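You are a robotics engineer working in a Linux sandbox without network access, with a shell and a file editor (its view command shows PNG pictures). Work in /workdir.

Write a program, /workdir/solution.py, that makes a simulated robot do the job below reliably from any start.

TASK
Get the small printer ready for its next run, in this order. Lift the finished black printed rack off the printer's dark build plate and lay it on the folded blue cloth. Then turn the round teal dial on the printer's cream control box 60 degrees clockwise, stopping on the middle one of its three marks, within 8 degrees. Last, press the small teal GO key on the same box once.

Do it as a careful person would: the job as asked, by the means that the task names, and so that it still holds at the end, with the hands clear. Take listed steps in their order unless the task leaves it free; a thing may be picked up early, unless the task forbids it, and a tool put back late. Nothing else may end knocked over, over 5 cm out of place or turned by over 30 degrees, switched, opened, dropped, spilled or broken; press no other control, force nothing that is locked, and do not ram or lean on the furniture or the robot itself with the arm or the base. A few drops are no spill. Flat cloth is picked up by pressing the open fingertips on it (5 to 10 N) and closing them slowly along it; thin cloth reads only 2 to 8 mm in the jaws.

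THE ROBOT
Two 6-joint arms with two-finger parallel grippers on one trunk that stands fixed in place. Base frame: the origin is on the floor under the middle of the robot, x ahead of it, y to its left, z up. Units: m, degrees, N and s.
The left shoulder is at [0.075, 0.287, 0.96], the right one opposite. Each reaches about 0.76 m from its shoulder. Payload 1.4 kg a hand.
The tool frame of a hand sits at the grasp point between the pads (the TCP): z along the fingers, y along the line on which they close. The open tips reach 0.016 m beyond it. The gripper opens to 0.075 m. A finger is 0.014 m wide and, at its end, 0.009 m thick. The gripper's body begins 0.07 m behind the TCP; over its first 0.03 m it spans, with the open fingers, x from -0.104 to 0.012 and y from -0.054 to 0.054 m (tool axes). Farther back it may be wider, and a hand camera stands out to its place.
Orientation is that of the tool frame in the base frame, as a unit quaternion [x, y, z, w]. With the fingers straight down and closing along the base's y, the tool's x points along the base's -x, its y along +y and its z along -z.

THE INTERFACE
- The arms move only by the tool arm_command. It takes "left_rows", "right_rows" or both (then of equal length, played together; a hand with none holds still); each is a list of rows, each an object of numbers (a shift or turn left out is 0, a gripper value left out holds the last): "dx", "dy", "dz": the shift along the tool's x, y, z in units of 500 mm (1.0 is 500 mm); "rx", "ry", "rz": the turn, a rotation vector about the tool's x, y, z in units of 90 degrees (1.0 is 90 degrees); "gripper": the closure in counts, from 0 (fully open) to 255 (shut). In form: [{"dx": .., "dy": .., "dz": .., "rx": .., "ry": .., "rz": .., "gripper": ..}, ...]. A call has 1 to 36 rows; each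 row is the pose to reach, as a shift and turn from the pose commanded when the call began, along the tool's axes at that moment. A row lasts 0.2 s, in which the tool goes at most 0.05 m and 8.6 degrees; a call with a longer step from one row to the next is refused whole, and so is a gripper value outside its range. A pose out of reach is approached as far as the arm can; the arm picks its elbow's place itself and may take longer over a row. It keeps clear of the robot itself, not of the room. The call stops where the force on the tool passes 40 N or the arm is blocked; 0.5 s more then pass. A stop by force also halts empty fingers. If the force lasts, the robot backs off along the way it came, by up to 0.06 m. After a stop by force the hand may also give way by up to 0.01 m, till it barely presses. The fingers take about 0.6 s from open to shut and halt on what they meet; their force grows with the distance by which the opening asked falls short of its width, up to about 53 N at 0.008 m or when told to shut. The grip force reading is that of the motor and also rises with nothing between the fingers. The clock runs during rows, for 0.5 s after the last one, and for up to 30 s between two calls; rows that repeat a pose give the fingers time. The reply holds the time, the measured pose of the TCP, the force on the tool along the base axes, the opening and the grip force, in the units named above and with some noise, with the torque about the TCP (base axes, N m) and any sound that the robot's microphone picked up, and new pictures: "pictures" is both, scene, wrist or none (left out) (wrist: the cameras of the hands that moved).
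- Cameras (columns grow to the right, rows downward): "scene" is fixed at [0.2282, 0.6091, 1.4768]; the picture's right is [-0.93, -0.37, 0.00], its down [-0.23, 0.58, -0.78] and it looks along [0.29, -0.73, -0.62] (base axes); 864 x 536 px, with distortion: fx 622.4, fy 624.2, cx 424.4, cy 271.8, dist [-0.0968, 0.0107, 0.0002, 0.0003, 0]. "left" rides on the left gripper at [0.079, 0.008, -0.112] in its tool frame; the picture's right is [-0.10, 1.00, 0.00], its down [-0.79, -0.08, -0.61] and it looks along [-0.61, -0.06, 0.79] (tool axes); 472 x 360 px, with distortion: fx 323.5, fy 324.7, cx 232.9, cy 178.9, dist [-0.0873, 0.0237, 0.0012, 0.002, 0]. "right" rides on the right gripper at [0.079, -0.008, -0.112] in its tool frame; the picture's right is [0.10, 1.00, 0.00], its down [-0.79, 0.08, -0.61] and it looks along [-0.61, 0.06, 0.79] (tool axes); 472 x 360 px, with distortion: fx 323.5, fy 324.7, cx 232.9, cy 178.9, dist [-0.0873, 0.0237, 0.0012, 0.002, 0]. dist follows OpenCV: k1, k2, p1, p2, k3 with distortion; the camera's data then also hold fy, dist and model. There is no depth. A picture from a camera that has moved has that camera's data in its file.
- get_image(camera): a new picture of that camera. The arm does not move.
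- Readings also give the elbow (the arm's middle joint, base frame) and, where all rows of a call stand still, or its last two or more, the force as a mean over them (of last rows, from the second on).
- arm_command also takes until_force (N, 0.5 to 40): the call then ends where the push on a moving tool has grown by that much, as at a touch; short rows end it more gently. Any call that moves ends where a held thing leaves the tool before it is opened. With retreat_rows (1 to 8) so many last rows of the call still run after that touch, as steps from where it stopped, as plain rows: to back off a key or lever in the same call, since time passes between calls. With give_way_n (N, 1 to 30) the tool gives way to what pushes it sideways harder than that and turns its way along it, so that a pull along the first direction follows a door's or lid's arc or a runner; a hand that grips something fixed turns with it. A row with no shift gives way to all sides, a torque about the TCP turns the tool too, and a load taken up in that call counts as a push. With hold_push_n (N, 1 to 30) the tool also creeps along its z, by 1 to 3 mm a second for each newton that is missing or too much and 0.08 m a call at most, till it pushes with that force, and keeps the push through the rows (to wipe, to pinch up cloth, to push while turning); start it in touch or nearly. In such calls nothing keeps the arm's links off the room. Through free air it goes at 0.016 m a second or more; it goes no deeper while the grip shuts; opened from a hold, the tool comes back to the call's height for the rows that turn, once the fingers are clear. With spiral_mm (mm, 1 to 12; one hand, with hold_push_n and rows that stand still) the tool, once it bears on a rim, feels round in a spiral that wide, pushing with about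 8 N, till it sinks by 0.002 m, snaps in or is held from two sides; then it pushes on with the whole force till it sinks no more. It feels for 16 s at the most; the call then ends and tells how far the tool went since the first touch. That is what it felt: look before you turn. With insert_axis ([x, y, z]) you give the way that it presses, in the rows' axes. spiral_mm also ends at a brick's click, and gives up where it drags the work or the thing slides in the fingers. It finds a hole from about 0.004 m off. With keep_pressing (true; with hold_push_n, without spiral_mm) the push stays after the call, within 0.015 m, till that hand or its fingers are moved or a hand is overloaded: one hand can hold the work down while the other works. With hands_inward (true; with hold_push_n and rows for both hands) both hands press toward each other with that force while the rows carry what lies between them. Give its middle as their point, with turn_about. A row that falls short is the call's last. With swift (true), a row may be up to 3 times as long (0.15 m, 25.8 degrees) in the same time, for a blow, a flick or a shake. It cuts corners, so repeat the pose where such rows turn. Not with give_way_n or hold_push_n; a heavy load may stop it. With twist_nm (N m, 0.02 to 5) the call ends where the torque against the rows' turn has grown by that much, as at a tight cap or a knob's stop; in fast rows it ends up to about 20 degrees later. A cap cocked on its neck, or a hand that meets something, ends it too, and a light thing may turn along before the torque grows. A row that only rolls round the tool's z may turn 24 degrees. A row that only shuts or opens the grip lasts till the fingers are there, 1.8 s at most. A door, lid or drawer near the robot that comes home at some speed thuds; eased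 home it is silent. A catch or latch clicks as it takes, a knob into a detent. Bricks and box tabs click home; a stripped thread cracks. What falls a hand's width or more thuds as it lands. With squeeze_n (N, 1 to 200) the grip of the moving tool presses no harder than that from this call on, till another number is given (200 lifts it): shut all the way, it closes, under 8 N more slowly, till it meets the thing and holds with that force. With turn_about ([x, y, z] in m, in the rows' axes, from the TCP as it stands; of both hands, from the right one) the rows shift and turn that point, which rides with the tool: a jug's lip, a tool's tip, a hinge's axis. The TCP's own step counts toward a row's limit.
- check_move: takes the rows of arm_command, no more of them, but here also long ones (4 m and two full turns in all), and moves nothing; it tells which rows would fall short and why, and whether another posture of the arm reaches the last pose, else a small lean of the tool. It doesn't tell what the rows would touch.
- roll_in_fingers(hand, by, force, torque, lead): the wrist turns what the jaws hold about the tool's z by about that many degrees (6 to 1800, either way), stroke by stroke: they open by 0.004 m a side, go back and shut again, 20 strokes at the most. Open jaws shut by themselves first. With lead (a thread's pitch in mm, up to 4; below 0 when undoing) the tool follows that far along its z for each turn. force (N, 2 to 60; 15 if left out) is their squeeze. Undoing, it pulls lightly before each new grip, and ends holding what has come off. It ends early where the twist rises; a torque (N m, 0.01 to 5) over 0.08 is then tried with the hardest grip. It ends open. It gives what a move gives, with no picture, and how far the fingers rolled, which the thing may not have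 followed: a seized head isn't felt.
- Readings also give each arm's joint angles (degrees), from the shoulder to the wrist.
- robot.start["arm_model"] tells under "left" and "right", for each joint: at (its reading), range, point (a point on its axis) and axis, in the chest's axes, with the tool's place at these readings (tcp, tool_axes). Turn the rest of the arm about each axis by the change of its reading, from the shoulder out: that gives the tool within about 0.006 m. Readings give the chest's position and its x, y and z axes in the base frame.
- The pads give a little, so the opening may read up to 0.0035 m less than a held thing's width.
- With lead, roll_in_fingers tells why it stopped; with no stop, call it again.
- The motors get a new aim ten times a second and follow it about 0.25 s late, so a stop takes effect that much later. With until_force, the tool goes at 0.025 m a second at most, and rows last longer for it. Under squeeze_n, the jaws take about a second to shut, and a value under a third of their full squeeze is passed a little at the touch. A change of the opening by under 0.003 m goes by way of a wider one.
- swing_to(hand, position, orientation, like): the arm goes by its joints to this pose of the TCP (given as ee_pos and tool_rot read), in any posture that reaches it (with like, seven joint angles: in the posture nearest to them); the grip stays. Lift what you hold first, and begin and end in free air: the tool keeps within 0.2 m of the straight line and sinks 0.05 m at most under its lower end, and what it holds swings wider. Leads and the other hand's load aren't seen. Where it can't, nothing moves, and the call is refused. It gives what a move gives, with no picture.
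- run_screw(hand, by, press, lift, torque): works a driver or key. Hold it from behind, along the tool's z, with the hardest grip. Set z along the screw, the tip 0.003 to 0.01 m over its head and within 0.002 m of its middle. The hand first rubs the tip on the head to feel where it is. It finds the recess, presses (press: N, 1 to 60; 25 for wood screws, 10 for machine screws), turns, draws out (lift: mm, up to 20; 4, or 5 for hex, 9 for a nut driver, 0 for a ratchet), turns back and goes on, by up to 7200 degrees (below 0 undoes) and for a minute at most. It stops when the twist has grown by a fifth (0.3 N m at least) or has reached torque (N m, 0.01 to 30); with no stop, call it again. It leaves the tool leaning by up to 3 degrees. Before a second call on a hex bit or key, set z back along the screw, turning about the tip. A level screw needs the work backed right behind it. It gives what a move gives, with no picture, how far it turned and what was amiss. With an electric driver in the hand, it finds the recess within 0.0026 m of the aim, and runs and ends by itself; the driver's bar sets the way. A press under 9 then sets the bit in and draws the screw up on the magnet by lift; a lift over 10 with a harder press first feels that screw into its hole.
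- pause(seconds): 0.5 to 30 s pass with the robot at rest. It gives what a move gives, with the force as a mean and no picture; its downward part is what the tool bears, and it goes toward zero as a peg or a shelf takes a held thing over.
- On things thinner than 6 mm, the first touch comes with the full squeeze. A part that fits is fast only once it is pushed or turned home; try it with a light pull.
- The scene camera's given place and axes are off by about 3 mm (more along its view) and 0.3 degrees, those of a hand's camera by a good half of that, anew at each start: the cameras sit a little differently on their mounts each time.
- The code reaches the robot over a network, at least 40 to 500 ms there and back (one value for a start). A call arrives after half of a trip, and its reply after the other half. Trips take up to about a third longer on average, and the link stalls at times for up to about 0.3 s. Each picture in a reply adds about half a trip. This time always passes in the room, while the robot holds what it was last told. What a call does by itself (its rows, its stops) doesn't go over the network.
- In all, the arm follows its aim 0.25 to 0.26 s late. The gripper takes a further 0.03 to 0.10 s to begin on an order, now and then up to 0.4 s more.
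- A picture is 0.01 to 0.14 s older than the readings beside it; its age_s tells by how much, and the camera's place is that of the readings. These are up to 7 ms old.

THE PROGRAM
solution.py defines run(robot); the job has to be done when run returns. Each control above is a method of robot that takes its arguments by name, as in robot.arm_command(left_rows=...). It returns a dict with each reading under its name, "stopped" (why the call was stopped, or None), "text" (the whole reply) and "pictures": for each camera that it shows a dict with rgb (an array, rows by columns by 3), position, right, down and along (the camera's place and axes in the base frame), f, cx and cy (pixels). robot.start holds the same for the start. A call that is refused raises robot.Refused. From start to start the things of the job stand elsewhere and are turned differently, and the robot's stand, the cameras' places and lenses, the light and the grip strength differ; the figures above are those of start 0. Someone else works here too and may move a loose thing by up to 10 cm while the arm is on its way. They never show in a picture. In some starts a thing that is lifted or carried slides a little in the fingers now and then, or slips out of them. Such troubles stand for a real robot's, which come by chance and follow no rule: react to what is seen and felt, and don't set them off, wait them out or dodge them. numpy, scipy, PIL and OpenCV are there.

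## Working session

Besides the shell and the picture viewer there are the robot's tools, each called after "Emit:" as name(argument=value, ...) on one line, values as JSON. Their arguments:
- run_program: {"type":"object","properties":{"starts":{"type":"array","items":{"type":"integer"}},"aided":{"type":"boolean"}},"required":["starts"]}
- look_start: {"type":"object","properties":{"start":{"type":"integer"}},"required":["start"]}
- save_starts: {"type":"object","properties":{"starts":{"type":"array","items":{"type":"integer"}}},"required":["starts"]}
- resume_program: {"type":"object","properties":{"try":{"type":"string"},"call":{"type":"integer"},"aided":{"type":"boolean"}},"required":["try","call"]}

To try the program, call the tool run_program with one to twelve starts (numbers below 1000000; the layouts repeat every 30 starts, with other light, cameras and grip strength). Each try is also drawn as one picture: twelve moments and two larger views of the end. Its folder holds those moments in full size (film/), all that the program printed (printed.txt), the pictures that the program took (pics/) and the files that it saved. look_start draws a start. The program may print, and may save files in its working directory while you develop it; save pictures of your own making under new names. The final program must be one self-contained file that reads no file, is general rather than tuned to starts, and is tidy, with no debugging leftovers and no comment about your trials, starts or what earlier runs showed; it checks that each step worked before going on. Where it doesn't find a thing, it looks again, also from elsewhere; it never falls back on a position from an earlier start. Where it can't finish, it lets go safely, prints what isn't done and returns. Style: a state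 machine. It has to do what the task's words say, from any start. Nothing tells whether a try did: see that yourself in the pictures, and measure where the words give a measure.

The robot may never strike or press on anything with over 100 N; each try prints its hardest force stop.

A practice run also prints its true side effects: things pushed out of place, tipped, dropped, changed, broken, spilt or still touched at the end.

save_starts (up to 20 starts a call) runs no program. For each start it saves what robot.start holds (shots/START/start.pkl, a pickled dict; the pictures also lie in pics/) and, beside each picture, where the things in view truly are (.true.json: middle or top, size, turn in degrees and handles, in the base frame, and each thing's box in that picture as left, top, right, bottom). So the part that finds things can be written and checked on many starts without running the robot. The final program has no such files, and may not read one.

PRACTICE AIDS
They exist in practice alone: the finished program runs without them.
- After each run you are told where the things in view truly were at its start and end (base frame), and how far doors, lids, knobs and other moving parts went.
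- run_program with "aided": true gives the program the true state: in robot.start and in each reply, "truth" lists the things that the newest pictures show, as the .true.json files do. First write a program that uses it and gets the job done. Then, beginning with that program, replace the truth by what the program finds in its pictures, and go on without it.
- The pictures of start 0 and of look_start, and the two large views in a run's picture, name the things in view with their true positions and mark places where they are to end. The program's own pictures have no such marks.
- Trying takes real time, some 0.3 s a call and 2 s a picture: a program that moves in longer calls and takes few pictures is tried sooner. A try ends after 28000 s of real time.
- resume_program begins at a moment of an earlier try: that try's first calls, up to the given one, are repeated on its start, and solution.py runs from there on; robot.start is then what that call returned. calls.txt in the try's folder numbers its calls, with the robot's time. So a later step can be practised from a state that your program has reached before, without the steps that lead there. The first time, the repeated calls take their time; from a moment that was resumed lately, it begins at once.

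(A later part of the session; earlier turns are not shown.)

```bash
cd /workdir; cat dev/src/40_vision*; cat dev/src/45_things*
```

```text
# ---------------------------------------------------------------- pictures

class View:
    """A picture together with its camera's pose in the printer's frame."""

    def __init__(self, picture, place):
        self.place = place
        self.rgb = np.asarray(picture["rgb"], np.float32)
        self.focal = np.array([picture["f"], picture.get("fy", picture["f"])])
        self.centre = np.array([picture["cx"], picture["cy"]])
        self.dist = np.asarray(picture.get("dist", np.zeros(5)), float)
        self.free = np.ones(self.rgb.shape[:2], np.float32)     # 0 where the robot hides the room
        self.free[:3], self.free[-3:], self.free[:, :3], self.free[:, -3:] = 0, 0, 0, 0
        self._edges = {}

    def edges(self, blur):
        if blur not in self._edges:
            self._edges[blur] = edge_field(self.rgb, self.free, blur)
        return self._edges[blur]

    def pixels(self, local):
        """Pixels of points given in the camera's frame."""
        flat = local[..., :2] / np.maximum(local[..., 2:], 1e-3)
        x, y = np.clip(flat[..., 0], -3, 3), np.clip(flat[..., 1], -3, 3)
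        k1, k2, p1, p2, k3 = self.dist
        r2 = np.minimum(x * x + y * y, 1.5)
        gain = 1 + r2 * (k1 + r2 * (k2 + r2 * k3))
        bent = np.stack([x * gain + 2 * p1 * x * y + p2 * (r2 + 2 * x * x),
                         y * gain + p1 * (r2 + 2 * y * y) + 2 * p2 * x * y], -1)
        return bent * self.focal + self.centre

    def project(self, points, place=None):
        return self.pixels(apply(inv(self.place if place is None else place), points))

    def ray(self, pixel):
        matrix = np.array([[self.focal[0], 0, self.centre[0]], [0, self.focal[1], self.centre[1]], [0, 0, 1]])
        flat = cv2.undistortPoints(np.array([[pixel]], float), matrix, self.dist).ravel()
        return self.place[:3, :3] @ unit(np.r_[flat, 1])

    def hide_solid(self, local, rim=3):
        """Mask a convex solid given in the camera's frame."""
        hull = cv2.convexHull(np.int32(self.pixels(local)))
        cv2.fillConvexPoly(self.free, hull, 0)
        cv2.polylines(self.free, [hull], True, 0, 2 * rim)

    def hide_balls(self, centres, radii):
        for local, radius in zip(apply(inv(self.place), centres), radii):
            if local[2] > radius:
                self.hide_solid(local + level(circle(radius, 12), 0))

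    def sample(self, image, pixels):
        where = [pixels[..., 1], pixels[..., 0]]
        if image.ndim == 2:
            return map_coordinates(image, where, order=1)
        return np.stack([map_coordinates(image[..., c], where, order=1) for c in range(image.shape[2])], -1)

    def plan(self, surface, bounds, step):
        """A surface seen square on (rows along its x, columns along its y), and where it is well in sight."""
        xs, ys = np.arange(bounds[0], bounds[1], step), np.arange(bounds[2], bounds[3], step)
        points = apply(surface, level(np.transpose(grid(xs, ys)), 0)).reshape(len(xs), len(ys), 3)
        pixels = np.float32(self.project(points))
        rgb, free = (cv2.remap(image, pixels, None, cv2.INTER_LINEAR) for image in (self.rgb, self.free))
        return rgb, (free > 0.99) & (unit(self.place[:3, 3] - points) @ surface[:3, 2] > 0.25)


def tealness(rgb):
    red, green, blue = np.moveaxis(rgb + 5, -1, 0)
    return ((green - red) / (green + red) > 0.14) & (abs(green - blue) / (green + blue) < 0.13) & (green > 35)


def blueness(rgb):
    red, green, blue = np.moveaxis(rgb + 5, -1, 0)
    return (blue > 1.45 * red) & (blue > 1.28 * green) & (blue > 35)


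# ---------------------------------------------------------------- the control panel

def _panel_probes():
    """Spots on the panel that should look cream, dark and teal."""
    cream = [(x, y) for x in (-0.025, 0.040) for y in (-0.056, -0.04, -0.02, 0.0, 0.02, 0.036)]
    cream += [(0.004, -0.048), (-0.008, -0.029), (-0.008, 0.029), (0.004, -0.03), (0.031, -0.05)]
    dark = [(x, y) for x in (0.050, 0.074) for y in (-0.052, -0.032, -0.012, 0.008, 0.028)]
    teal = np.vstack([level(circle(0.009, 6), DIAL_TOP), [GO_KEY + 0.0045 * Y * s for s in (-1, 1)]])
    return [apply(PANEL, spots) for spots in (level(np.array(cream), -0.001), level(np.array(dark), -0.001), teal)]


PANEL_PROBES = _panel_probes()
DIAL_MIDDLE = apply(PANEL, (0, 0, 0.7 * DIAL_TOP))


def panel_likeness(view, places):
    """How much the picture looks like the panel (0 to 1) from each of these camera poses."""
    cream, dark, teal = (view.sample(view.rgb, view.project(spots, places)) for spots in PANEL_PROBES)
    seen = [view.sample(view.free, view.project(spots, places)) for spots in PANEL_PROBES]
    white = np.maximum(np.median(cream[..., 0], -1, keepdims=True), 60)
    fits = [(cream[..., 0] > 0.72 * white) & (cream[..., 2] < 1.2 * cream[..., 0]),
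            dark[..., 0] < 0.68 * white, tealness(teal)]
    return np.prod([((fit * s).sum(-1) + 0.5) / (s.sum(-1) + 1 + 0.2 * (1 - s).sum(-1))
                    for fit, s in zip(fits, seen)], 0) ** 0.5


def teal_spots(view):
    """Rays toward teal blobs, with the distance at which each would be as large as the dial."""
    mask = (tealness(cv2.blur(view.rgb, (2, 2))) & (view.free > 0)).astype(np.uint8)
    _, _, stats, centres = cv2.connectedComponentsWithStats(cv2.morphologyEx(mask, cv2.MORPH_CLOSE, np.ones((5, 5))))
    return [(view.ray(centre - 0.5), view.focal[0] * DIAL_RADIUS / np.sqrt(area / np.pi))
            for centre, area in zip(centres[1:], stats[1:, cv2.CC_STAT_AREA]) if area >= 30]


def search_panel(view):
    """Camera poses from which the picture may show the panel, the likeliest first.

    Only the height and the slope of view.place are relied on, and those loosely.
    """
    found = []
    for ray, size_distance in teal_spots(view):
        distance = (DIAL_MIDDLE[2] - view.place[2, 3]) / min(ray[2], -0.05)
        if 0.5 < size_distance / distance < 2.2:
            scale, yaw = grid(np.array([0.88, 0.94, 1, 1.06, 1.13]), np.arange(0, 360, 4) * DEG)
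            places = shift(DIAL_MIDDLE) @ yawed(yaw) @ pose(view.place[:3, :3], -np.outer(scale * distance, ray))
            likeness = panel_likeness(view, places) - 0.3 * abs(scale - 1)
            found.append((likeness.max(), places[likeness >= likeness.max() - 1e-6]))
    return [places[len(places) // 2] for score, places in sorted(found, key=lambda f: -f[0])[:3] if score > 0.5]


def aim_at_panel(view):
    """Camera poses near view.place that are turned so as to put the dial on a teal blob."""
    wanted = DIAL_MIDDLE - view.place[:3, 3]
    places = []
    for ray, size_distance in teal_spots(view):
        axis = np.cross(ray, unit(wanted))
        if np.linalg.norm(axis) < 14 * DEG and 0.6 < size_distance / np.linalg.norm(wanted) < 2:
            rolls = turn(np.outer(np.arange(-8, 9, 2) * DEG, unit(wanted)))
            options = shift(view.place[:3, 3]) @ rolls @ turn(axis) @ pose(view.place[:3, :3])
            likeness = panel_likeness(view, options)
            best = options[likeness >= likeness.max() - 1e-6]
            places.append((likeness.max(), best[len(best) // 2]))
    return [place for score, place in sorted(places, key=lambda p: -p[0])[:2] if score > 0.4]


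def _outline(view, place, solid):
    """Points on the outline of a convex solid as the camera sees it, with outward normals."""
    corners = view.project(solid, place)
    hull = cv2.convexHull(corners.astype(np.float32), returnPoints=False).ravel()
    trim = 1.5 if len(solid) <= 8 else 0
    points, normals = [], []
    for i, j in zip(hull, np.roll(hull, -1)):
        side = corners[j] - corners[i]
        length = np.hypot(*side)
        if length > 2 * trim + 1:
            normal = np.array([side[1], -side[0]]) / length
            count = int(np.clip((length - 2 * trim) / 3, 1, 30))
            for t in (trim + (np.arange(count) + 0.5) / count * (length - 2 * trim)) / length:
                points.append(solid[i] + t * (solid[j] - solid[i]))
                normals.append(normal * np.sign(normal @ (corners[i] - corners[hull].mean(0))))
    return np.reshape(points, (-1, 3)), np.reshape(normals, (-1, 2))


def _panel_edges(view, place, reach):
    """Outline points of the panel's parts and the dark-to-cream edges found next to them."""
    points, normals = map(np.vstack, zip(*(_outline(view, place, part) for part in PANEL_PARTS)))
    pixels = view.project(points, place)
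    steps = np.arange(-reach - 2, reach + 2.1, 0.5)
    line = pixels[:, None] + normals[:, None] * steps[:, None]
    aside = normals[:, None, ::-1] * (-1, 1)
    profile = sum(view.sample(view.rgb[..., 0], line + k * aside) for k in (-1, 0, 1)) / 3
    rise, rows = profile[:, 4:] - profile[:, :-4], np.arange(len(points))
    peak = rise[:, 2:-2].argmax(1) + 2
    weights = np.maximum(np.stack([rise[rows, peak + k] for k in range(-2, 3)], 1) - rise[rows, peak, None] / 2, 0)
    offsets = steps[peak + 2] + weights @ np.arange(-1, 1.1, 0.5) / (weights.sum(1) + 1e-9)
    found = pixels + normals * offsets[:, None]
    good = (rise[rows, peak] > 0.13 * profile.max(1) + 5) & (view.sample(view.free, found) > 0.99)
    return points[good], normals[good], found[good], len(points)


def fit_panel(view, place):
    """Refine a camera pose on the panel's edges.

    Returns the pose and the information matrix of its error (a small motion in the printer's
    frame about the dial), or None where the picture does not bear the fit out.
    """
    centred, size = shift(DIAL_MIDDLE), view.focal[0] / np.linalg.norm(place[:3, 3] - DIAL_MIDDLE)
    hold = np.array([1 / 0.06] * 3 + [1 / 0.01] * 3 + [3])
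    for reach in np.maximum(np.array([0.007, 0.005, 0.003, 0.0015, 0.001]) * size, 2):
        points, normals, found, wanted = _panel_edges(view, place, reach)
        if len(points) < 25:
            return None

        def misses(v):
            moved = centred @ from_vector(v) @ inv(centred) @ place
            return np.r_[((view.project(points, moved) - found) * normals).sum(1) + v[6], v * hold]

        fit = least_squares(misses, np.zeros(7), loss="cauchy", f_scale=reach / 6, x_scale=1 / hold, max_nfev=25)
        place = centred @ from_vector(fit.x) @ inv(centred) @ place
    close = abs(fit.fun[:-7]) < 0.6
    if close.sum() < max(25, 0.4 * wanted) or close.mean() < 0.7 or panel_likeness(view, place) < 0.6:
        return None
    slopes = np.vstack([fit.jac[:-7][close] / 0.25, np.diag(hold)])
    return place, np.linalg.inv(np.linalg.inv(slopes.T @ slopes)[:6, :6])


def pointer_angle(view):
    """Angle of the dial's white pointer about the panel's z, or None where it is not clearly seen."""
    spots = np.transpose(grid(*[np.linspace(-0.014, 0.014, 113)] * 2))
    spots = spots[np.linalg.norm(spots, axis=1) < 0.014]
    pixels = view.project(apply(PANEL, level(spots, POINTER_TOP)))
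    red = view.sample(view.rgb[..., 0], pixels)
    glow = red - np.median(red)
    if view.sample(view.free, pixels).min() < 0.99 or glow.max() < 0.4 * np.median(red):
        return None
    weights, spots = np.maximum(glow - 0.4 * glow.max(), 0), spots @ (1, 1j)
    middle = np.average(spots, weights=weights)
    skew = wrap(np.angle(weights @ (spots - middle) ** 2) / 2 - np.angle(middle), np.pi)
    clear = abs(skew) < 5 * DEG and abs(middle) > 0.007 and abs(np.angle(middle)) < 70 * DEG
    return np.angle(middle) + skew / 2 if clear else None


def display_text(view):
    """The display's lettering as a pattern that can be compared with another, or None where it is hidden."""
    rgb, shown = view.plan(PANEL, (0.050, 0.074, -0.054, 0.030), 0.0005)
    letters = cv2.GaussianBlur(rgb[..., 1], (0, 0), 1.5) - cv2.GaussianBlur(rgb[..., 1], (0, 0), 5)
    return unit(letters.ravel()) if shown.all() and letters.std() > 4 else None


# ---------------------------------------------------------------- the rack and the cloth

def edge_field(rgb, free, blur):
    """Edges of brightness and colour as (cos, sin) of twice their normal's angle, whatever their contrast."""
    logs = np.log(rgb + 10)
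    field = 0
    for channel in (logs.mean(-1), 2 * (logs[..., 2] - logs[..., 0])):
        down, right = np.gradient(cv2.GaussianBlur(channel, (0, 0), blur) * blur)
        field = field + (right + 1j * down) ** 2
    field = field / np.sqrt((abs(field) + 1e-9) * (cv2.GaussianBlur(abs(field), (0, 0), 2.5 * blur) + 0.02 ** 2))
    inside = cv2.erode(np.float32(free > 0.99), np.ones((5, 5)))
    return np.float32(np.dstack([field.real, field.imag]) * inside[..., None])


def _along(starts, ends, spacing=0.003):
    """Points spread over straight edges, each with its stretch of the edge as a vector."""
    points, stretches = [], []
    for start, end in zip(starts, ends):
        count = int(np.ceil(np.linalg.norm(end - start) / spacing))
        points += [start + (end - start) * (k + 0.5) / count for k in range(count)]
        stretches += [(end - start) / count] * count
    return np.array(points), np.array(stretches)


_TOPS = np.vstack(RACK_FACES), np.vstack([np.roll(face, -1, 0) for face in RACK_FACES])
_FEET = [corners * (1, 1, 0) for corners in _TOPS]
RACK_TOP_EDGES = _along(*_TOPS, 0.001)
RACK_EDGES = _along(np.vstack([_TOPS[0], _FEET[0], _FEET[0]]), np.vstack([_TOPS[1], _FEET[1], _TOPS[0]]))
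RACK_SPOTS = np.vstack([level(np.transpose(grid(np.linspace(-0.072, 0.062, 9), (-0.022, -0.012, -0.002))), 0.0155)]
                       + [tooth.mean(0) for tooth in RACK_FACES[1:]])


def _hidden_by_rack(points, eye):
    """Which of these points the rack hides from the eye (all in the rack's frame)."""
    hidden = np.zeros(len(points), bool)
    for face in RACK_FACES:
        normals = np.vstack([unit(np.cross(np.roll(face, -1, 0) - face, Z)), Z, -Z])
        limits = np.r_[(normals[:-2] * face).sum(1), face[0, 2], 0] - 0.0003
        rate = (eye - points) @ normals.T + 1e-12
        crossing = (limits - points @ normals.T) / rate
        hidden |= np.where(rate < 0, crossing, 0).max(1).clip(0) < np.where(rate > 0, crossing, 1).min(1)
    return hidden


def apart(rack, other):
    """How far the rack's corners lie from where they are in another pose."""
    return np.linalg.norm(apply(rack, RACK_BOX) - apply(other, RACK_BOX), axis=1).max()


def rack_match(view, rack, moves, blur):
    """How well the picture's edges bear out the rack after each of some small moves, and the share in sight."""
    shown = ~_hidden_by_rack(RACK_EDGES[0], apply(inv(rack), view.place[:3, 3]))
    points, stretches = RACK_EDGES[0][shown], RACK_EDGES[1][shown]
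    pixels = view.project(apply(rack, points))
    runs = (view.project(apply(rack, points + stretches)) - pixels) @ (1, 1j)
    normals = -runs ** 2 / (abs(runs) + 1e-9) / (abs(runs).sum() + 1e-9)
    field = view.sample(view.edges(blur), view.project(apply(rack @ moves, points)))
    return field[..., 0] @ normals.real + field[..., 1] @ normals.imag, view.sample(view.free, pixels) @ abs(normals)


def rack_brightness(view, rack):
    """Brightness of the place where the rack would be, as a share of the picture's white."""
    pixels = view.project(apply(rack, RACK_SPOTS))
    greys = view.sample(view.rgb, pixels).mean(-1)[view.sample(view.free, pixels) > 0.99]
    return np.percentile(greys, 75) / np.percentile(view.rgb[::4, ::4].mean(-1), 95) if len(greys) > 5 else 1


def refine_rack(views, rack, reach=0.004, flat=True):
    """Move a rack, on its surface or freely, to fit the pictures; returns its pose and how well it fits (0 to 1)."""
    random = np.random.default_rng(0)
    freedom = np.array([0, 0, 12, 1, 1, 0] if flat else [20, 12, 12, 1, 1, 1])
    for size in np.geomspace(reach, 0.0004, 6 if flat else 14):
        moves = from_vector(np.vstack([np.zeros(6), random.normal(size=(120 if flat else 250, 6)) * freedom * size]))
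        scales = [view.focal[0] / np.linalg.norm(view.place[:3, 3] - rack[:3, 3]) for view in views]
        fits = [rack_match(view, rack, moves, max(1, round(0.5 * size * scale))) for view, scale in zip(views, scales)]
        total = sum(fit for fit, _ in fits)
        rack = rack @ moves[total.argmax()]
    blackness = np.clip(1.7 - 2 * min(rack_brightness(view, rack) for view in views), 0.5, 1)
    return rack, blackness * total.max() / max(sum(share for _, share in fits), 0.6)


def search_rack(views, surface, bounds, upturned=False, step=0.002):
    """Poses in which the rack may lie on a surface, the likeliest first."""
    margin = 0.092
    area = np.add(bounds, (-margin, margin, -margin, margin))
    field = sum(edge_field(*view.plan(surface @ shift(0.017 * Z), area, step / 2), 2.0)[::2, ::2] for view in views)
    lying = shift(RACK_HEIGHT * Z) @ turn(np.pi * X) if upturned else pose()
    size = round(margin / step)
    found = []
    for yaw in np.arange(0, 360, 3) * DEG:
        rack = yawed(yaw) @ lying
        cells = np.int32(np.round(apply(rack, RACK_TOP_EDGES[0]) / step)) + size
        normals = -unit(RACK_TOP_EDGES[1] @ rack[:2, :3].T) @ (1j, 1)
        pattern = np.zeros((2 * size + 1, 2 * size + 1, 2), np.float32)
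        np.add.at(pattern, (cells[:, 0], cells[:, 1]), -np.c_[(normals ** 2).real, (normals ** 2).imag])
        scores = cv2.matchTemplate(field, pattern, cv2.TM_CCORR)
        row, column = np.unravel_index(scores.argmax(), scores.shape)
        found.append((scores.max(), surface @ shift((bounds[0] + row * step, bounds[2] + column * step, 0)) @ rack))
    best = []
    for _, rack in sorted(found, key=lambda f: -f[0]):
        if len(best) < 4 and all(apart(rack, other) > 0.015 for other in best):
            best.append(rack)
    return best


def cloth_evidence(views):
    """Seen from above over CLOTH_AREA: 1 where a picture shows blue, a little below 0 where all show something else."""
    blue = shown = False
    for view in views:
        rgb, seen = view.plan(shift((CLOTH_Z - 0.006) * Z), CLOTH_AREA, CLOTH_STEP)
        blue, shown = blue | (blueness(rgb) & seen), shown | seen
    return np.float32(np.where(blue, 1, -0.2 * shown))


def cloth_match(evidence, cloth):
    """The mean evidence within a pose of the cloth: about the share of it that shows as blue."""
    spots = apply(cloth, level(np.transpose(grid(*[np.linspace(-0.49, 0.49, 50) * CLOTH_SIDE] * 2)), 0))
    return map_coordinates(evidence, (spots[:, :2] - CLOTH_AREA[::2]).T / CLOTH_STEP, order=1).mean()


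def search_cloth(evidence):
    """The likeliest pose of the cloth."""
    size = round(0.75 * CLOTH_SIDE / CLOTH_STEP)
    offsets = level(np.transpose(grid(*[np.arange(-size, size + 1) * CLOTH_STEP] * 2)), 0)
    found = []
    for yaw in np.arange(0, 90, 3) * DEG:
        square = np.float32(abs(apply(yawed(-yaw), offsets)).max(1) < CLOTH_SIDE / 2).reshape(2 * size + 1, -1)
        scores = cv2.filter2D(evidence, -1, square / square.sum(), borderType=cv2.BORDER_CONSTANT)
        cell = np.array(np.unravel_index(scores.argmax(), scores.shape))
        found.append((scores.max(), shift(np.r_[CLOTH_AREA[::2] + cell * CLOTH_STEP, CLOTH_Z]) @ yawed(yaw)))
    return max(found, key=lambda f: f[0])[1]
```

```bash
cd /workdir; cat dev/src/50_survey* dev/src/60_arm*
```

```text
# ---------------------------------------------------------------- calibration

def picture_pose(picture):
    axes = np.transpose([picture["right"], picture["down"], picture["along"]])
    return pose(Rotation.from_matrix(axes).as_matrix(), picture["position"])


def tool_pose(reply, hand):
    return pose(Rotation.from_quat(reply[hand + "_tool_rot"]).as_matrix(), reply[hand + "_ee_pos"])


class Survey:
    """Where the printer stands and how the cameras and arms differ from their readings.

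    One least-squares fit explains all pictures of the panel. Its unknowns: the printer's pose, the
    scene camera's mount and, for each arm, joint offsets, its root's mount and its camera's mount.
    """
    PRINTER, SCENE = slice(0, 6), slice(6, 12)
    ARM = {"left": 12, "right": 30}
    ARM_SPREAD = np.r_[np.array([1, 1, 1.5, 2.5, 2, 2.5]) * DEG, np.array([0.6, 0.6, 0.05]) * DEG, [0.007] * 3,
                       [0.2 * DEG] * 3, [0.0015] * 3]
    SPREAD = np.r_[1e-4, 1e-4, 1, 0.3, 0.3, 0.01, [0.3 * DEG] * 3, 0.003, 0.003, 0.005, ARM_SPREAD, ARM_SPREAD]
    UNEXPLAINED = np.diag(np.r_[[0.12 * DEG] * 3, [0.0005] * 3] ** 2)

    def __init__(self, start):
        chest = pose(np.transpose(start["chest axes"]), start["chest position"])
        self.read_root, self.read_mount = {}, {}
        for hand in HANDS:
            axis, shoulder = start["arm_model"][hand]["point"][:2]
            self.read_root[hand] = shift(apply(chest, (axis[0], axis[1], shoulder[2])))
            self.read_mount[hand] = inv(tool_pose(start, hand)) @ picture_pose(start["pictures"][hand])
        self.rough = pose()             # the printer in the base frame, before the fit
        self.values = np.zeros(len(self.SPREAD))
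        self.sightings = []

    def base(self, values=None):
        """The base frame, seen from the printer's."""
        return inv(self.rough @ from_vector((self.values if values is None else values)[..., self.PRINTER]))

    def arm(self, hand, values=None):
        """An arm's root in the printer's frame, its joint offsets and its camera in the tool frame."""
        own = (self.values if values is None else values)[..., self.ARM[hand]:self.ARM[hand] + 18]
        root = self.base(values) @ self.read_root[hand] @ from_vector(own[..., 6:12])
        return root, own[..., :6], self.read_mount[hand] @ from_vector(own[..., 12:])

    def tool(self, hand, reading, values=None):
        """True tool pose in the printer's frame, from the pose that the motors read."""
        root, offsets, _ = self.arm(hand, values)
        local = inv(self.read_root[hand]) @ reading
        q = inverse(local)
        return root @ forward(q + offsets) @ inv(forward(q)) @ local

    def camera(self, name, reading, values=None):
        """True camera pose in the printer's frame, from the pose given with its picture."""
        if name == "scene":
            mount = from_vector((self.values if values is None else values)[..., self.SCENE])
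            return self.base(values) @ reading @ mount
        return self.tool(name, reading @ inv(self.read_mount[name]), values) @ self.arm(name, values)[2]

    def add(self, name, reading, place, information):
        """Take in one sighting of the panel and fit everything anew."""
        if not self.sightings:
            whole = reading @ inv(place)
            dial = apply(whole, DIAL_MIDDLE)
            self.rough = shift((dial[0], dial[1], 0)) @ yawed(yaw_of(whole))
        weight = np.linalg.cholesky(np.linalg.inv(np.linalg.inv(information) + self.UNEXPLAINED))
        self.sightings.append((name, reading, place, weight))
        nudges = np.vstack([np.zeros(len(self.SPREAD)), np.diag(self.SPREAD) * 1e-4])
        for _ in range(4):
            rows = [(self.values + nudges) / self.SPREAD]
            for sighting in self.sightings:
                miss = self._miss(self.values + nudges, *sighting)
                rows.append(miss / np.sqrt(1 + miss[0] @ miss[0] / 30))
            rows = np.hstack(rows)
            self.values = self.values - np.linalg.lstsq((rows[1:] - rows[0]).T / 1e-4, rows[0], rcond=None)[0] * self.SPREAD

    def _miss(self, values, name, reading, place, weight):
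        centred = shift(DIAL_MIDDLE)
        return to_vector(inv(centred) @ self.camera(name, reading, values) @ inv(place) @ centred) @ weight

    def count(self, name):
        return sum(sighting[0] == name for sighting in self.sightings)


# ---------------------------------------------------------------- moving

class Arm:
    """One arm: where it is, where it has room, and its motions. Poses are true ones, in the printer's frame."""
    ROW_SHIFT, ROW_TURN = 0.04, 7 * DEG
    MOST_TRIM = np.r_[[4 * DEG] * 3, 0.018, 0.018, 0.022]
    CLOSE = np.r_[[1.2 * DEG] * 3, 0.0012, 0.0012, 0.003]
    BEARING = 0.014         # an order this far below the tool is more than the joints' friction explains

    def __init__(self, cell, hand):
        self.cell, self.hand = cell, hand
        self.order = tool_pose(cell.reply, hand)    # the commanded pose, as the motors would read it
        self.trim = np.zeros(6)                     # what the order adds to the aim, as the soft joints lag
        self.load = None                            # the held rack, in the tool's frame

    # Where it is.

    def joints(self, reply=None):
        reading = tool_pose(reply or self.cell.reply, self.hand)
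        return inverse(inv(self.cell.survey.read_root[self.hand]) @ reading) + self.cell.survey.arm(self.hand)[1]

    def tool(self):
        return self.cell.survey.tool(self.hand, tool_pose(self.cell.reply, self.hand))

    def opening(self, reply=None):
        return (reply or self.cell.reply)[self.hand + "_opening"]

    def balls(self, reply=None):
        return arm_balls(self.cell.survey.arm(self.hand)[0], self.joints(reply), self.opening(reply))

    # Where it has room.

    def solve(self, tools):
        """Joint values for these tool poses, and how far each is from the joints' limits."""
        root, offsets, _ = self.cell.survey.arm(self.hand)
        q = inverse(inv(root) @ tools)
        return q, np.where(q[..., 2] > 0, joint_room(q - offsets), -1)

    def place_of(self, q):
        return self.cell.survey.arm(self.hand)[0] @ forward(q)

    def clearance(self, q, opening=None, tips=True, partner=True):
        """Distance of the arm and its load from the room and from the other arm."""
        centres, radii = arm_balls(self.cell.survey.arm(self.hand)[0], q, self.opening() if opening is None else opening)
        if not tips:
            centres, radii = centres[..., FINGERTIP_BALLS:, :], radii[FINGERTIP_BALLS:]
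        elif self.load is not None:
            centres = np.concatenate([centres, apply(self.place_of(q) @ self.load, RACK_BALLS)], -2)
            radii = np.r_[radii, np.full(len(RACK_BALLS), RACK_HEIGHT / 2)]
        gaps = box_gaps(centres, self.cell.obstacles(loose=tips))
        if partner:
            for centre, radius in zip(*self.cell.partner(self).balls()):
                gaps = np.minimum(gaps, np.linalg.norm(centres - centre, axis=-1) - radius - 0.02)
        return (gaps - radii).min(-1)

    def _route(self, start, goal, vias, joints_of, room):
        """Joint values along a free way of up to three straight legs, or None.

        The legs are straight in some coordinates that joints_of turns into joint values. Close to its
        ends, the way needs no more room than there is at them.
        """
        ends = joints_of(np.array([start, goal]))
        end_gaps = self.clearance(ends)

        def passable(starts, stops):
            q = joints_of(np.linspace(starts, stops, 25, axis=-2))
            wanted = (end_gaps - 0.003 + 0.05 * np.linalg.norm(q[..., None, :] - ends, axis=-1)).min(-1)
            inside = joint_room(q) > min(joint_room(ends).min(), 5 * DEG) - DEG
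            return (inside & (self.clearance(q) >= np.minimum(wanted, room))).all(-1)

        def way(*corners):
            return joints_of(np.vstack([np.linspace(a, b, 60) for a, b in zip(corners, corners[1:])]))

        if passable(start, goal):
            return way(start, goal)
        vias = vias[joint_room(joints_of(vias)) > 6 * DEG]
        vias = vias[self.clearance(joints_of(vias)) > room]
        vias = vias[np.argsort(np.linalg.norm(joints_of(vias)[:, None] - ends, axis=-1).sum(1))]
        firsts, lasts = [], []
        for batch in np.array_split(vias, len(vias) // 20 + 1) if len(vias) else []:
            out, back = passable(start, batch), passable(batch, goal)
            if (out & back).any():
                return way(start, batch[out & back][0], goal)
            firsts, lasts = firsts + list(batch[out]), lasts + list(batch[back])
        for first in firsts[:10] if lasts else []:
            free = passable(first, np.array(lasts[:20]))
            if free.any():
                return way(start, first, lasts[free.argmax()], goal)
        return None

    def route(self, goal, room):
        """A free way to these joint values, or None."""
        start, random = self.joints(), np.random.default_rng(0)
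        vias = start + (goal - start) * random.random((600, 1))
        vias = vias + random.normal(size=(600, 6)) * random.uniform(5, 45, (600, 1)) * DEG
        return self._route(start, goal, vias, lambda q: q, room)

    def level_route(self, target, room):
        """A free way to a tool pose on which the load stays level and over the desk, or None."""
        here, there, random = self.tool() @ self.load, target @ self.load, np.random.default_rng(0)
        start = np.r_[here[:3, 3], yaw_of(here)]
        goal = np.r_[there[:3, 3], start[3] + wrap(yaw_of(there) - start[3])]
        vias = start + (goal - start) * random.random((600, 1)) + random.normal(size=(600, 4)) * (0.04, 0.04, 0.03, 0.3)
        vias = vias[vias[:, 0] > DESK_EDGE_X + 0.07]
        return self._route(start, goal, vias, lambda v: self.solve(shift(v[..., :3]) @ yawed(v[..., 3]) @ inv(self.load))[0], room)

    # Its motions.

    def _order_for(self, tools):
        root, offsets, _ = self.cell.survey.arm(self.hand)
        local = inv(root) @ tools
        q = inverse(local)
        return self.cell.survey.read_root[self.hand] @ forward(q - offsets) @ inv(forward(q)) @ local

    def _trimmed(self, orders):
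        return pose(turn(self.trim[:3])[:3, :3] @ orders[..., :3, :3], orders[..., :3, 3] + self.trim[3:])

    def send(self, orders, grip=None, **options):
        """One call through these commanded poses; a stop raises Trouble."""
        steps = to_vector(inv(self.order) @ orders) / np.repeat([90 * DEG, 0.5], 3)
        rows = [dict(zip(("rx", "ry", "rz", "dx", "dy", "dz"), map(float, step))) for step in steps]
        if grip is not None:
            rows = [dict(row, gripper=grip) for row in rows]
        reply = self.cell.take(self.cell.robot.arm_command(**{self.hand + "_rows": rows}, **options))
        self.order = orders[-1]
        if reply["stopped"]:
            self.order, self.trim = tool_pose(reply, self.hand), np.zeros(6)
            raise Trouble(f"the {self.hand} arm was stopped: {reply['stopped']}")

    def follow(self, tools, pace=1.0):
        """Pass through closely spaced tool poses, starting and stopping softly."""
        orders = self._trimmed(self._order_for(tools))
        lead = to_vector(inv(orders[0]) @ self.order)
        orders = orders @ from_vector(np.linspace(1, 0, len(orders))[:, None] * lead)
        steps = to_vector(inv(orders[:-1]) @ orders[1:])
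        cost = np.maximum(np.linalg.norm(steps[:, :3], axis=1) / self.ROW_TURN,
                          np.linalg.norm(steps[:, 3:], axis=1) / self.ROW_SHIFT)
        spent = np.r_[0, np.cumsum(cost + 1e-9)] / pace
        speeds = np.ones(int(spent[-1]) + 3)
        speeds[[1, -2]], speeds[[0, -1]] = 0.7, 0.3
        marks = np.interp(np.cumsum(speeds) / speeds.sum() * spent[-1], spent, np.arange(len(orders)))
        index = np.minimum(marks.astype(int), len(steps) - 1)
        rows = orders[index] @ from_vector(steps[index] * (marks - index)[:, None])
        for part in np.array_split(rows, len(rows) // 25 + 1):
            self.send(part)

    def travel(self, goal, room=0.035):
        """Go to these joint values by a free way; a load is carried slowly."""
        for wanted in (room, room / 2):
            way = self.route(goal, wanted)
            if way is not None:
                self.trim = np.zeros(6)
                return self.follow(self.place_of(way), 1.0 if self.load is None else 0.5)
        raise Trouble(f"the {self.hand} arm has no free way")

    def carry(self, target, room=0.025):
        """Bring the load to a tool pose, level if that can be done."""
        way = self.level_route(target, room)
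        if way is None:
            return self.travel(self.solve(target)[0], room)
        self.trim = np.zeros(6)
        self.follow(self.place_of(way), 0.5)

    def glide(self, target, pace=0.4):
        """Go straight to a tool pose."""
        self.follow(between(self.tool(), target, np.linspace(0, 1, 30)), pace)

    def miss(self, target):
        """The turn and the shift, along the base's axes, that still lead to a tool pose."""
        wanted, reading = self._order_for(target), tool_pose(self.cell.reply, self.hand)
        return np.r_[to_vector(wanted @ inv(reading))[:3], wanted[:3, 3] - reading[:3, 3]]

    def bearing(self):
        """How far the order lies below the tool: a measure of how hard it bears on something."""
        return tool_pose(self.cell.reply, self.hand)[2, 3] - self.order[2, 3]

    def settle(self, target):
        """In free air: add to the order until the tool is at the target."""
        for _ in range(6):
            miss = self.miss(target)
            if (abs(miss) < self.CLOSE).all():
                break
            self.trim = np.clip(self.trim + miss, -self.MOST_TRIM, self.MOST_TRIM)
            self.send(between(self.order, self._trimmed(self._order_for(target)), np.array([0.5, 1])))

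    def land(self, target):
        """Sink to the target or onto what is in the way, bearing on it lightly. Returns the height that is left."""
        self.glide(above(target, 0.003), pace=0.2)
        for _ in range(5):
            height, bearing = -self.miss(target)[5], self.bearing()
            if height < 0.001 or bearing > self.BEARING:
                break
            step = min(height + 0.002, self.BEARING + 0.003 - bearing)
            self.trim[5] -= step
            self.send(above(self.order, -step * np.array([0.5, 1])))
        return -self.miss(target)[5]

    def grip(self, opening, **options):
        self.send(np.array([self.order] * 2), round(255 * (1 - opening / FULL_OPENING)), **options)


class Cell:
    """The robot, its newest readings and what is known of the room."""

    def __init__(self, robot):
        self.robot, self.reply = robot, robot.start
        self.survey = Survey(robot.start)
        self.arms = {hand: Arm(self, hand) for hand in HANDS}
        self.rack = self.cloth = None       # their poses, while they are known to lie somewhere
        self.clicks = 0                     # heard so far

    def take(self, reply):
        self.reply = reply
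        self.clicks += str(reply.get("heard")).count("click")
        return reply

    def wait(self):
        self.take(self.robot.pause(seconds=0.5))

    def partner(self, arm):
        return next(other for other in self.arms.values() if other is not arm)

    def obstacles(self, loose=True):
        base = self.survey.base()
        boxes = [(base, low, high) for low, high in TRUNK] + (FURNITURE if self.survey.sightings else UNSEEN_ROOM)
        if self.cloth is not None:
            boxes.append((self.cloth, (-CLOTH_SIDE / 2, -CLOTH_SIDE / 2, -0.02), (CLOTH_SIDE / 2, CLOTH_SIDE / 2, 0)))
        if loose and self.rack is not None:
            boxes.append((self.rack, RACK_BOX.min(0), RACK_BOX.max(0)))
        return boxes

    def shoot(self, *cameras):
        """New pictures with the arms at rest, each as (camera, picture, readings)."""
        self.wait()
        return [(name, self.robot.get_image(camera=name)["pictures"][name], self.reply) for name in cameras]

    def view(self, shot):
        name, picture, reply = shot
        view = View(picture, self.survey.camera(name, picture_pose(picture)))
        for hand, arm in self.arms.items():
            if hand == name:
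                for solid in hand_solids(arm.opening(reply)):
                    view.hide_solid(apply(inv(self.survey.arm(hand)[2]), solid))
            else:
                centres, radii = arm.balls(reply)
                view.hide_balls(centres, radii + 0.008)
        return view

    def sight_panel(self, shot):
        """Look for the panel in a picture and take it into the survey. Returns the view, placed by the panel, or None."""
        view = self.view(shot)
        for place in aim_at_panel(view) + [view.place] if self.survey.sightings else search_panel(view):
            fit = fit_panel(view, place)
            if fit:
                self.survey.add(shot[0], picture_pose(shot[1]), *fit)
                view.place = fit[0]
                return view
        return None

    def viewpoints(self, arm, target, near, far, lowest=40 * DEG, room=0.04):
        """Joint values at which the hand's camera has a clear look at the target, above its fingers."""
        random, count = np.random.default_rng(len(self.survey.sightings)), 6000
        down = np.arcsin(random.uniform(np.sin(lowest), 1, count))
        axes = yawed(random.uniform(0, 2 * np.pi, count)) @ turn(np.outer(down + np.pi / 2, Y))
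        eyes = target - axes[:, :3, 2] * random.uniform(near, far, (count, 1))
        cameras = shift(eyes) @ axes @ yawed(random.uniform(0, 2 * np.pi, count)) @ turn(-14 * DEG * X)
        q, joints_room = arm.solve(cameras @ inv(self.survey.arm(arm.hand)[2]))
        q, eyes = q[joints_room > 7 * DEG], eyes[joints_room > 7 * DEG]
        sight_lines = eyes[:, None] + (target - eyes[:, None]) * np.linspace(0, 0.8, 9)[:, None]
        hidden = box_gaps(sight_lines, FURNITURE).min(1, initial=1) < 0.015 if self.survey.sightings else False
        return q[(arm.clearance(q) > room) & ~np.asarray(hidden)]
```

```bash
cd /workdir; cat dev/src/70_plans*; cat dev/rec.py
```

```text
# ---------------------------------------------------------------- choosing how to take hold

HOVER = 0.05            # every touch is made straight down from this far above
DIAL_OPENING = 0.054


def leaning(heading, pitch, spot):
    """Tool poses that lean about the closing line, with the fingertips on z = 0 and a spot of the tool over the origin."""
    tools = turn(np.outer(np.pi / 2 + pitch, Y))
    ahead = (tools[:, 0, :3] * spot).sum(1)
    height = TIP_REACH * np.sin(pitch) + TIP_HALF_WIDTH * abs(np.cos(pitch))
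    return yawed(heading) @ shift(np.c_[-ahead, 0 * ahead, height]) @ tools


def ease(arm, touches, opening):
    """How well an arm gets to these touches and to the places above them: 1 is at ease, 0 just barely."""
    q, room = arm.solve(np.stack([touches, above(touches, HOVER)]))
    score = np.minimum(room.min(0) / (12 * DEG), 1)
    gaps = arm.clearance(q[:, score > 0], opening, tips=False, partner=False)
    score[score > 0] = np.minimum(score[score > 0], (gaps.min(0, initial=1) - 0.004) / 0.014)
    return score


def plan_laying(arm, grips, cloth):
    """For each grip (the tool in the rack's frame): how well the rack can be laid on the cloth, and its pose there."""
    yaw, back = grid(np.arange(0, 360, 7.5) * DEG, (0, -0.015, 0.015))
    racks = cloth @ yawed(yaw) @ shift(np.outer(back, X))
    score = ease(arm, racks @ grips[:, None], RACK_WIDTH)
    score = np.where(score > 0, score + 0.5 - 20 * abs(back) + 0.05 * abs(np.sin(2 * yaw)), -1)
    return score.max(1), racks[score.argmax(1)]


def rack_grips(skews):
    """Grips across the rack's width (the tool in the rack's frame), each with a merit.

    The arms reach the rack only with the hand leaning along it. A skewed grip takes it by one end
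    and lets the closing fingers turn it straight.
    """
    side, skew, back, pitch = grid((0, np.pi), skews, np.arange(0, 0.081, 0.008), np.arange(15, 111, 3) * DEG)
    spots = yawed(side) @ shift(-np.outer(back, X)) @ yawed(skew)
    ahead, across, _ = np.moveaxis(apply(inv(spots), RACK_TOP_EDGES[0][::3]), -1, 0)
    tip = TIP_REACH * np.cos(pitch) + TIP_HALF_WIDTH * np.sin(pitch)
    heel = tip - 2 * TIP_HALF_WIDTH * np.sin(pitch) - RACK_HEIGHT / np.tan(np.minimum(pitch, 45 * DEG))

    def span(margin):
        inside = (ahead < tip[:, None] + margin) & (ahead > heel[:, None] - margin)
        return np.where(inside, across, 1).min(1), np.where(inside, across, -1).max(1)

    (low, high), (sure_low, sure_high) = span(0.004), span(-0.008)
    fits = (high - low < FULL_OPENING - 0.006) & (sure_high - sure_low > RACK_WIDTH - 0.007)
    grips = spots @ shift(np.outer((low + high) / 2, Y)) @ leaning(0 * side, pitch, np.zeros(3))
    merit = 0.1 * np.sin(pitch) - 0.3 * (back / 0.06) ** 2 - 60 * np.maximum(high - low - RACK_WIDTH, 0) - abs(skew)
    return grips[fits], merit[fits]


def straightened(grip):
    """A grip as it is once the fingers have turned the rack straight and centred it."""
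    skew = wrap(np.arctan2(-grip[0, 1], grip[1, 1]), np.pi)
    return pose(yawed(-skew)[:3, :3] @ grip[:3, :3], grip[:3, 3] * (1, 0, 1))


def plan_pick(arm, rack, cloth):
    """The best grip on the lying rack that also lets it be laid on the cloth, with a score (below 0: none)."""
    best = -1, None
    for skews in ([0], np.r_[-24:0:4, 4:25:4] * DEG):
        grips, merit = rack_grips(skews)
        score = ease(arm, rack @ grips, FULL_OPENING)
        tried = [k for k in np.argsort(-(score + merit)) if score[k] > 0][:150]
        if tried and best[0] < 1.6:
            laying = plan_laying(arm, np.array([straightened(grip) for grip in grips[tried]]), cloth)[0]
            total = np.where(laying > 0, np.minimum(score[tried], laying - 0.55) + merit[tried] + 1.3, -1)
            best = max(best, (total.max(), grips[tried][total.argmax()]), key=lambda plan: plan[0])
    return best


def on_dial(tools, angle):
    """Tool poses turned about the dial's axis."""
    return PANEL @ yawed(angle) @ inv(PANEL) @ tools


def plan_dial(arm, stroke):
    """The best grip on the dial for turning it by that angle, with a score (below 0: none)."""
    heading, pitch = grid(np.arange(0, 360, 6) * DEG, np.arange(35, 116, 5) * DEG)
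    grips = PANEL @ shift(-0.001 * Z) @ leaning(heading, pitch, 0.011 * Z)
    score = ease(arm, on_dial(grips, np.linspace(0, stroke, 4)[:, None]), DIAL_OPENING).min(0)
    score = np.where(score > 0, score + np.sin(pitch), -1)
    return score.max(), grips[score.argmax()]


def plan_key(arm):
    """The best pose of the shut fingers on the GO key, with a score (below 0: none); leaning fingers skid."""
    heading, pitch = grid(np.arange(0, 360, 6) * DEG, np.arange(35, 116, 5) * DEG)
    lowest_edge = np.outer(np.clip(np.cos(pitch) / 0.25, -1, 1), TIP_HALF_WIDTH * X) + TIP_REACH * Z
    touches = PANEL @ shift(GO_KEY) @ leaning(heading, pitch, lowest_edge)
    score = ease(arm, touches, 0)
    score = np.where(score > 0, score + 6 * (np.sin(pitch) - 0.5) + 0.1 * abs(np.sin(heading)), -1)
    return score.max(), touches[score.argmax()]




# ---- dev recorder
import pickle as _pickle, time as _time, traceback as _tb
_run = run
class _Rec:
    def __init__(s, robot):
        s.robot = robot; s.start = robot.start; s.Refused = robot.Refused; s.log = [("start", {}, robot.start)]
    def __getattr__(s, name):
        def call(**kw):
            r = getattr(s.robot, name)(**kw)
            s.log.append((name, kw, r))
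            return r
        return call
NOTES = []
def note(tag, **kw):
    NOTES.append((tag, len(_REC.log), kw))
def run(robot):
    global _REC
    _REC = _Rec(robot)
    try:
        _run(_REC)
    except Exception:
        _tb.print_exc()
        print(_tb.format_exc())
    finally:
        _pickle.dump((_REC.log, NOTES), open("log.pkl", "wb"))
```

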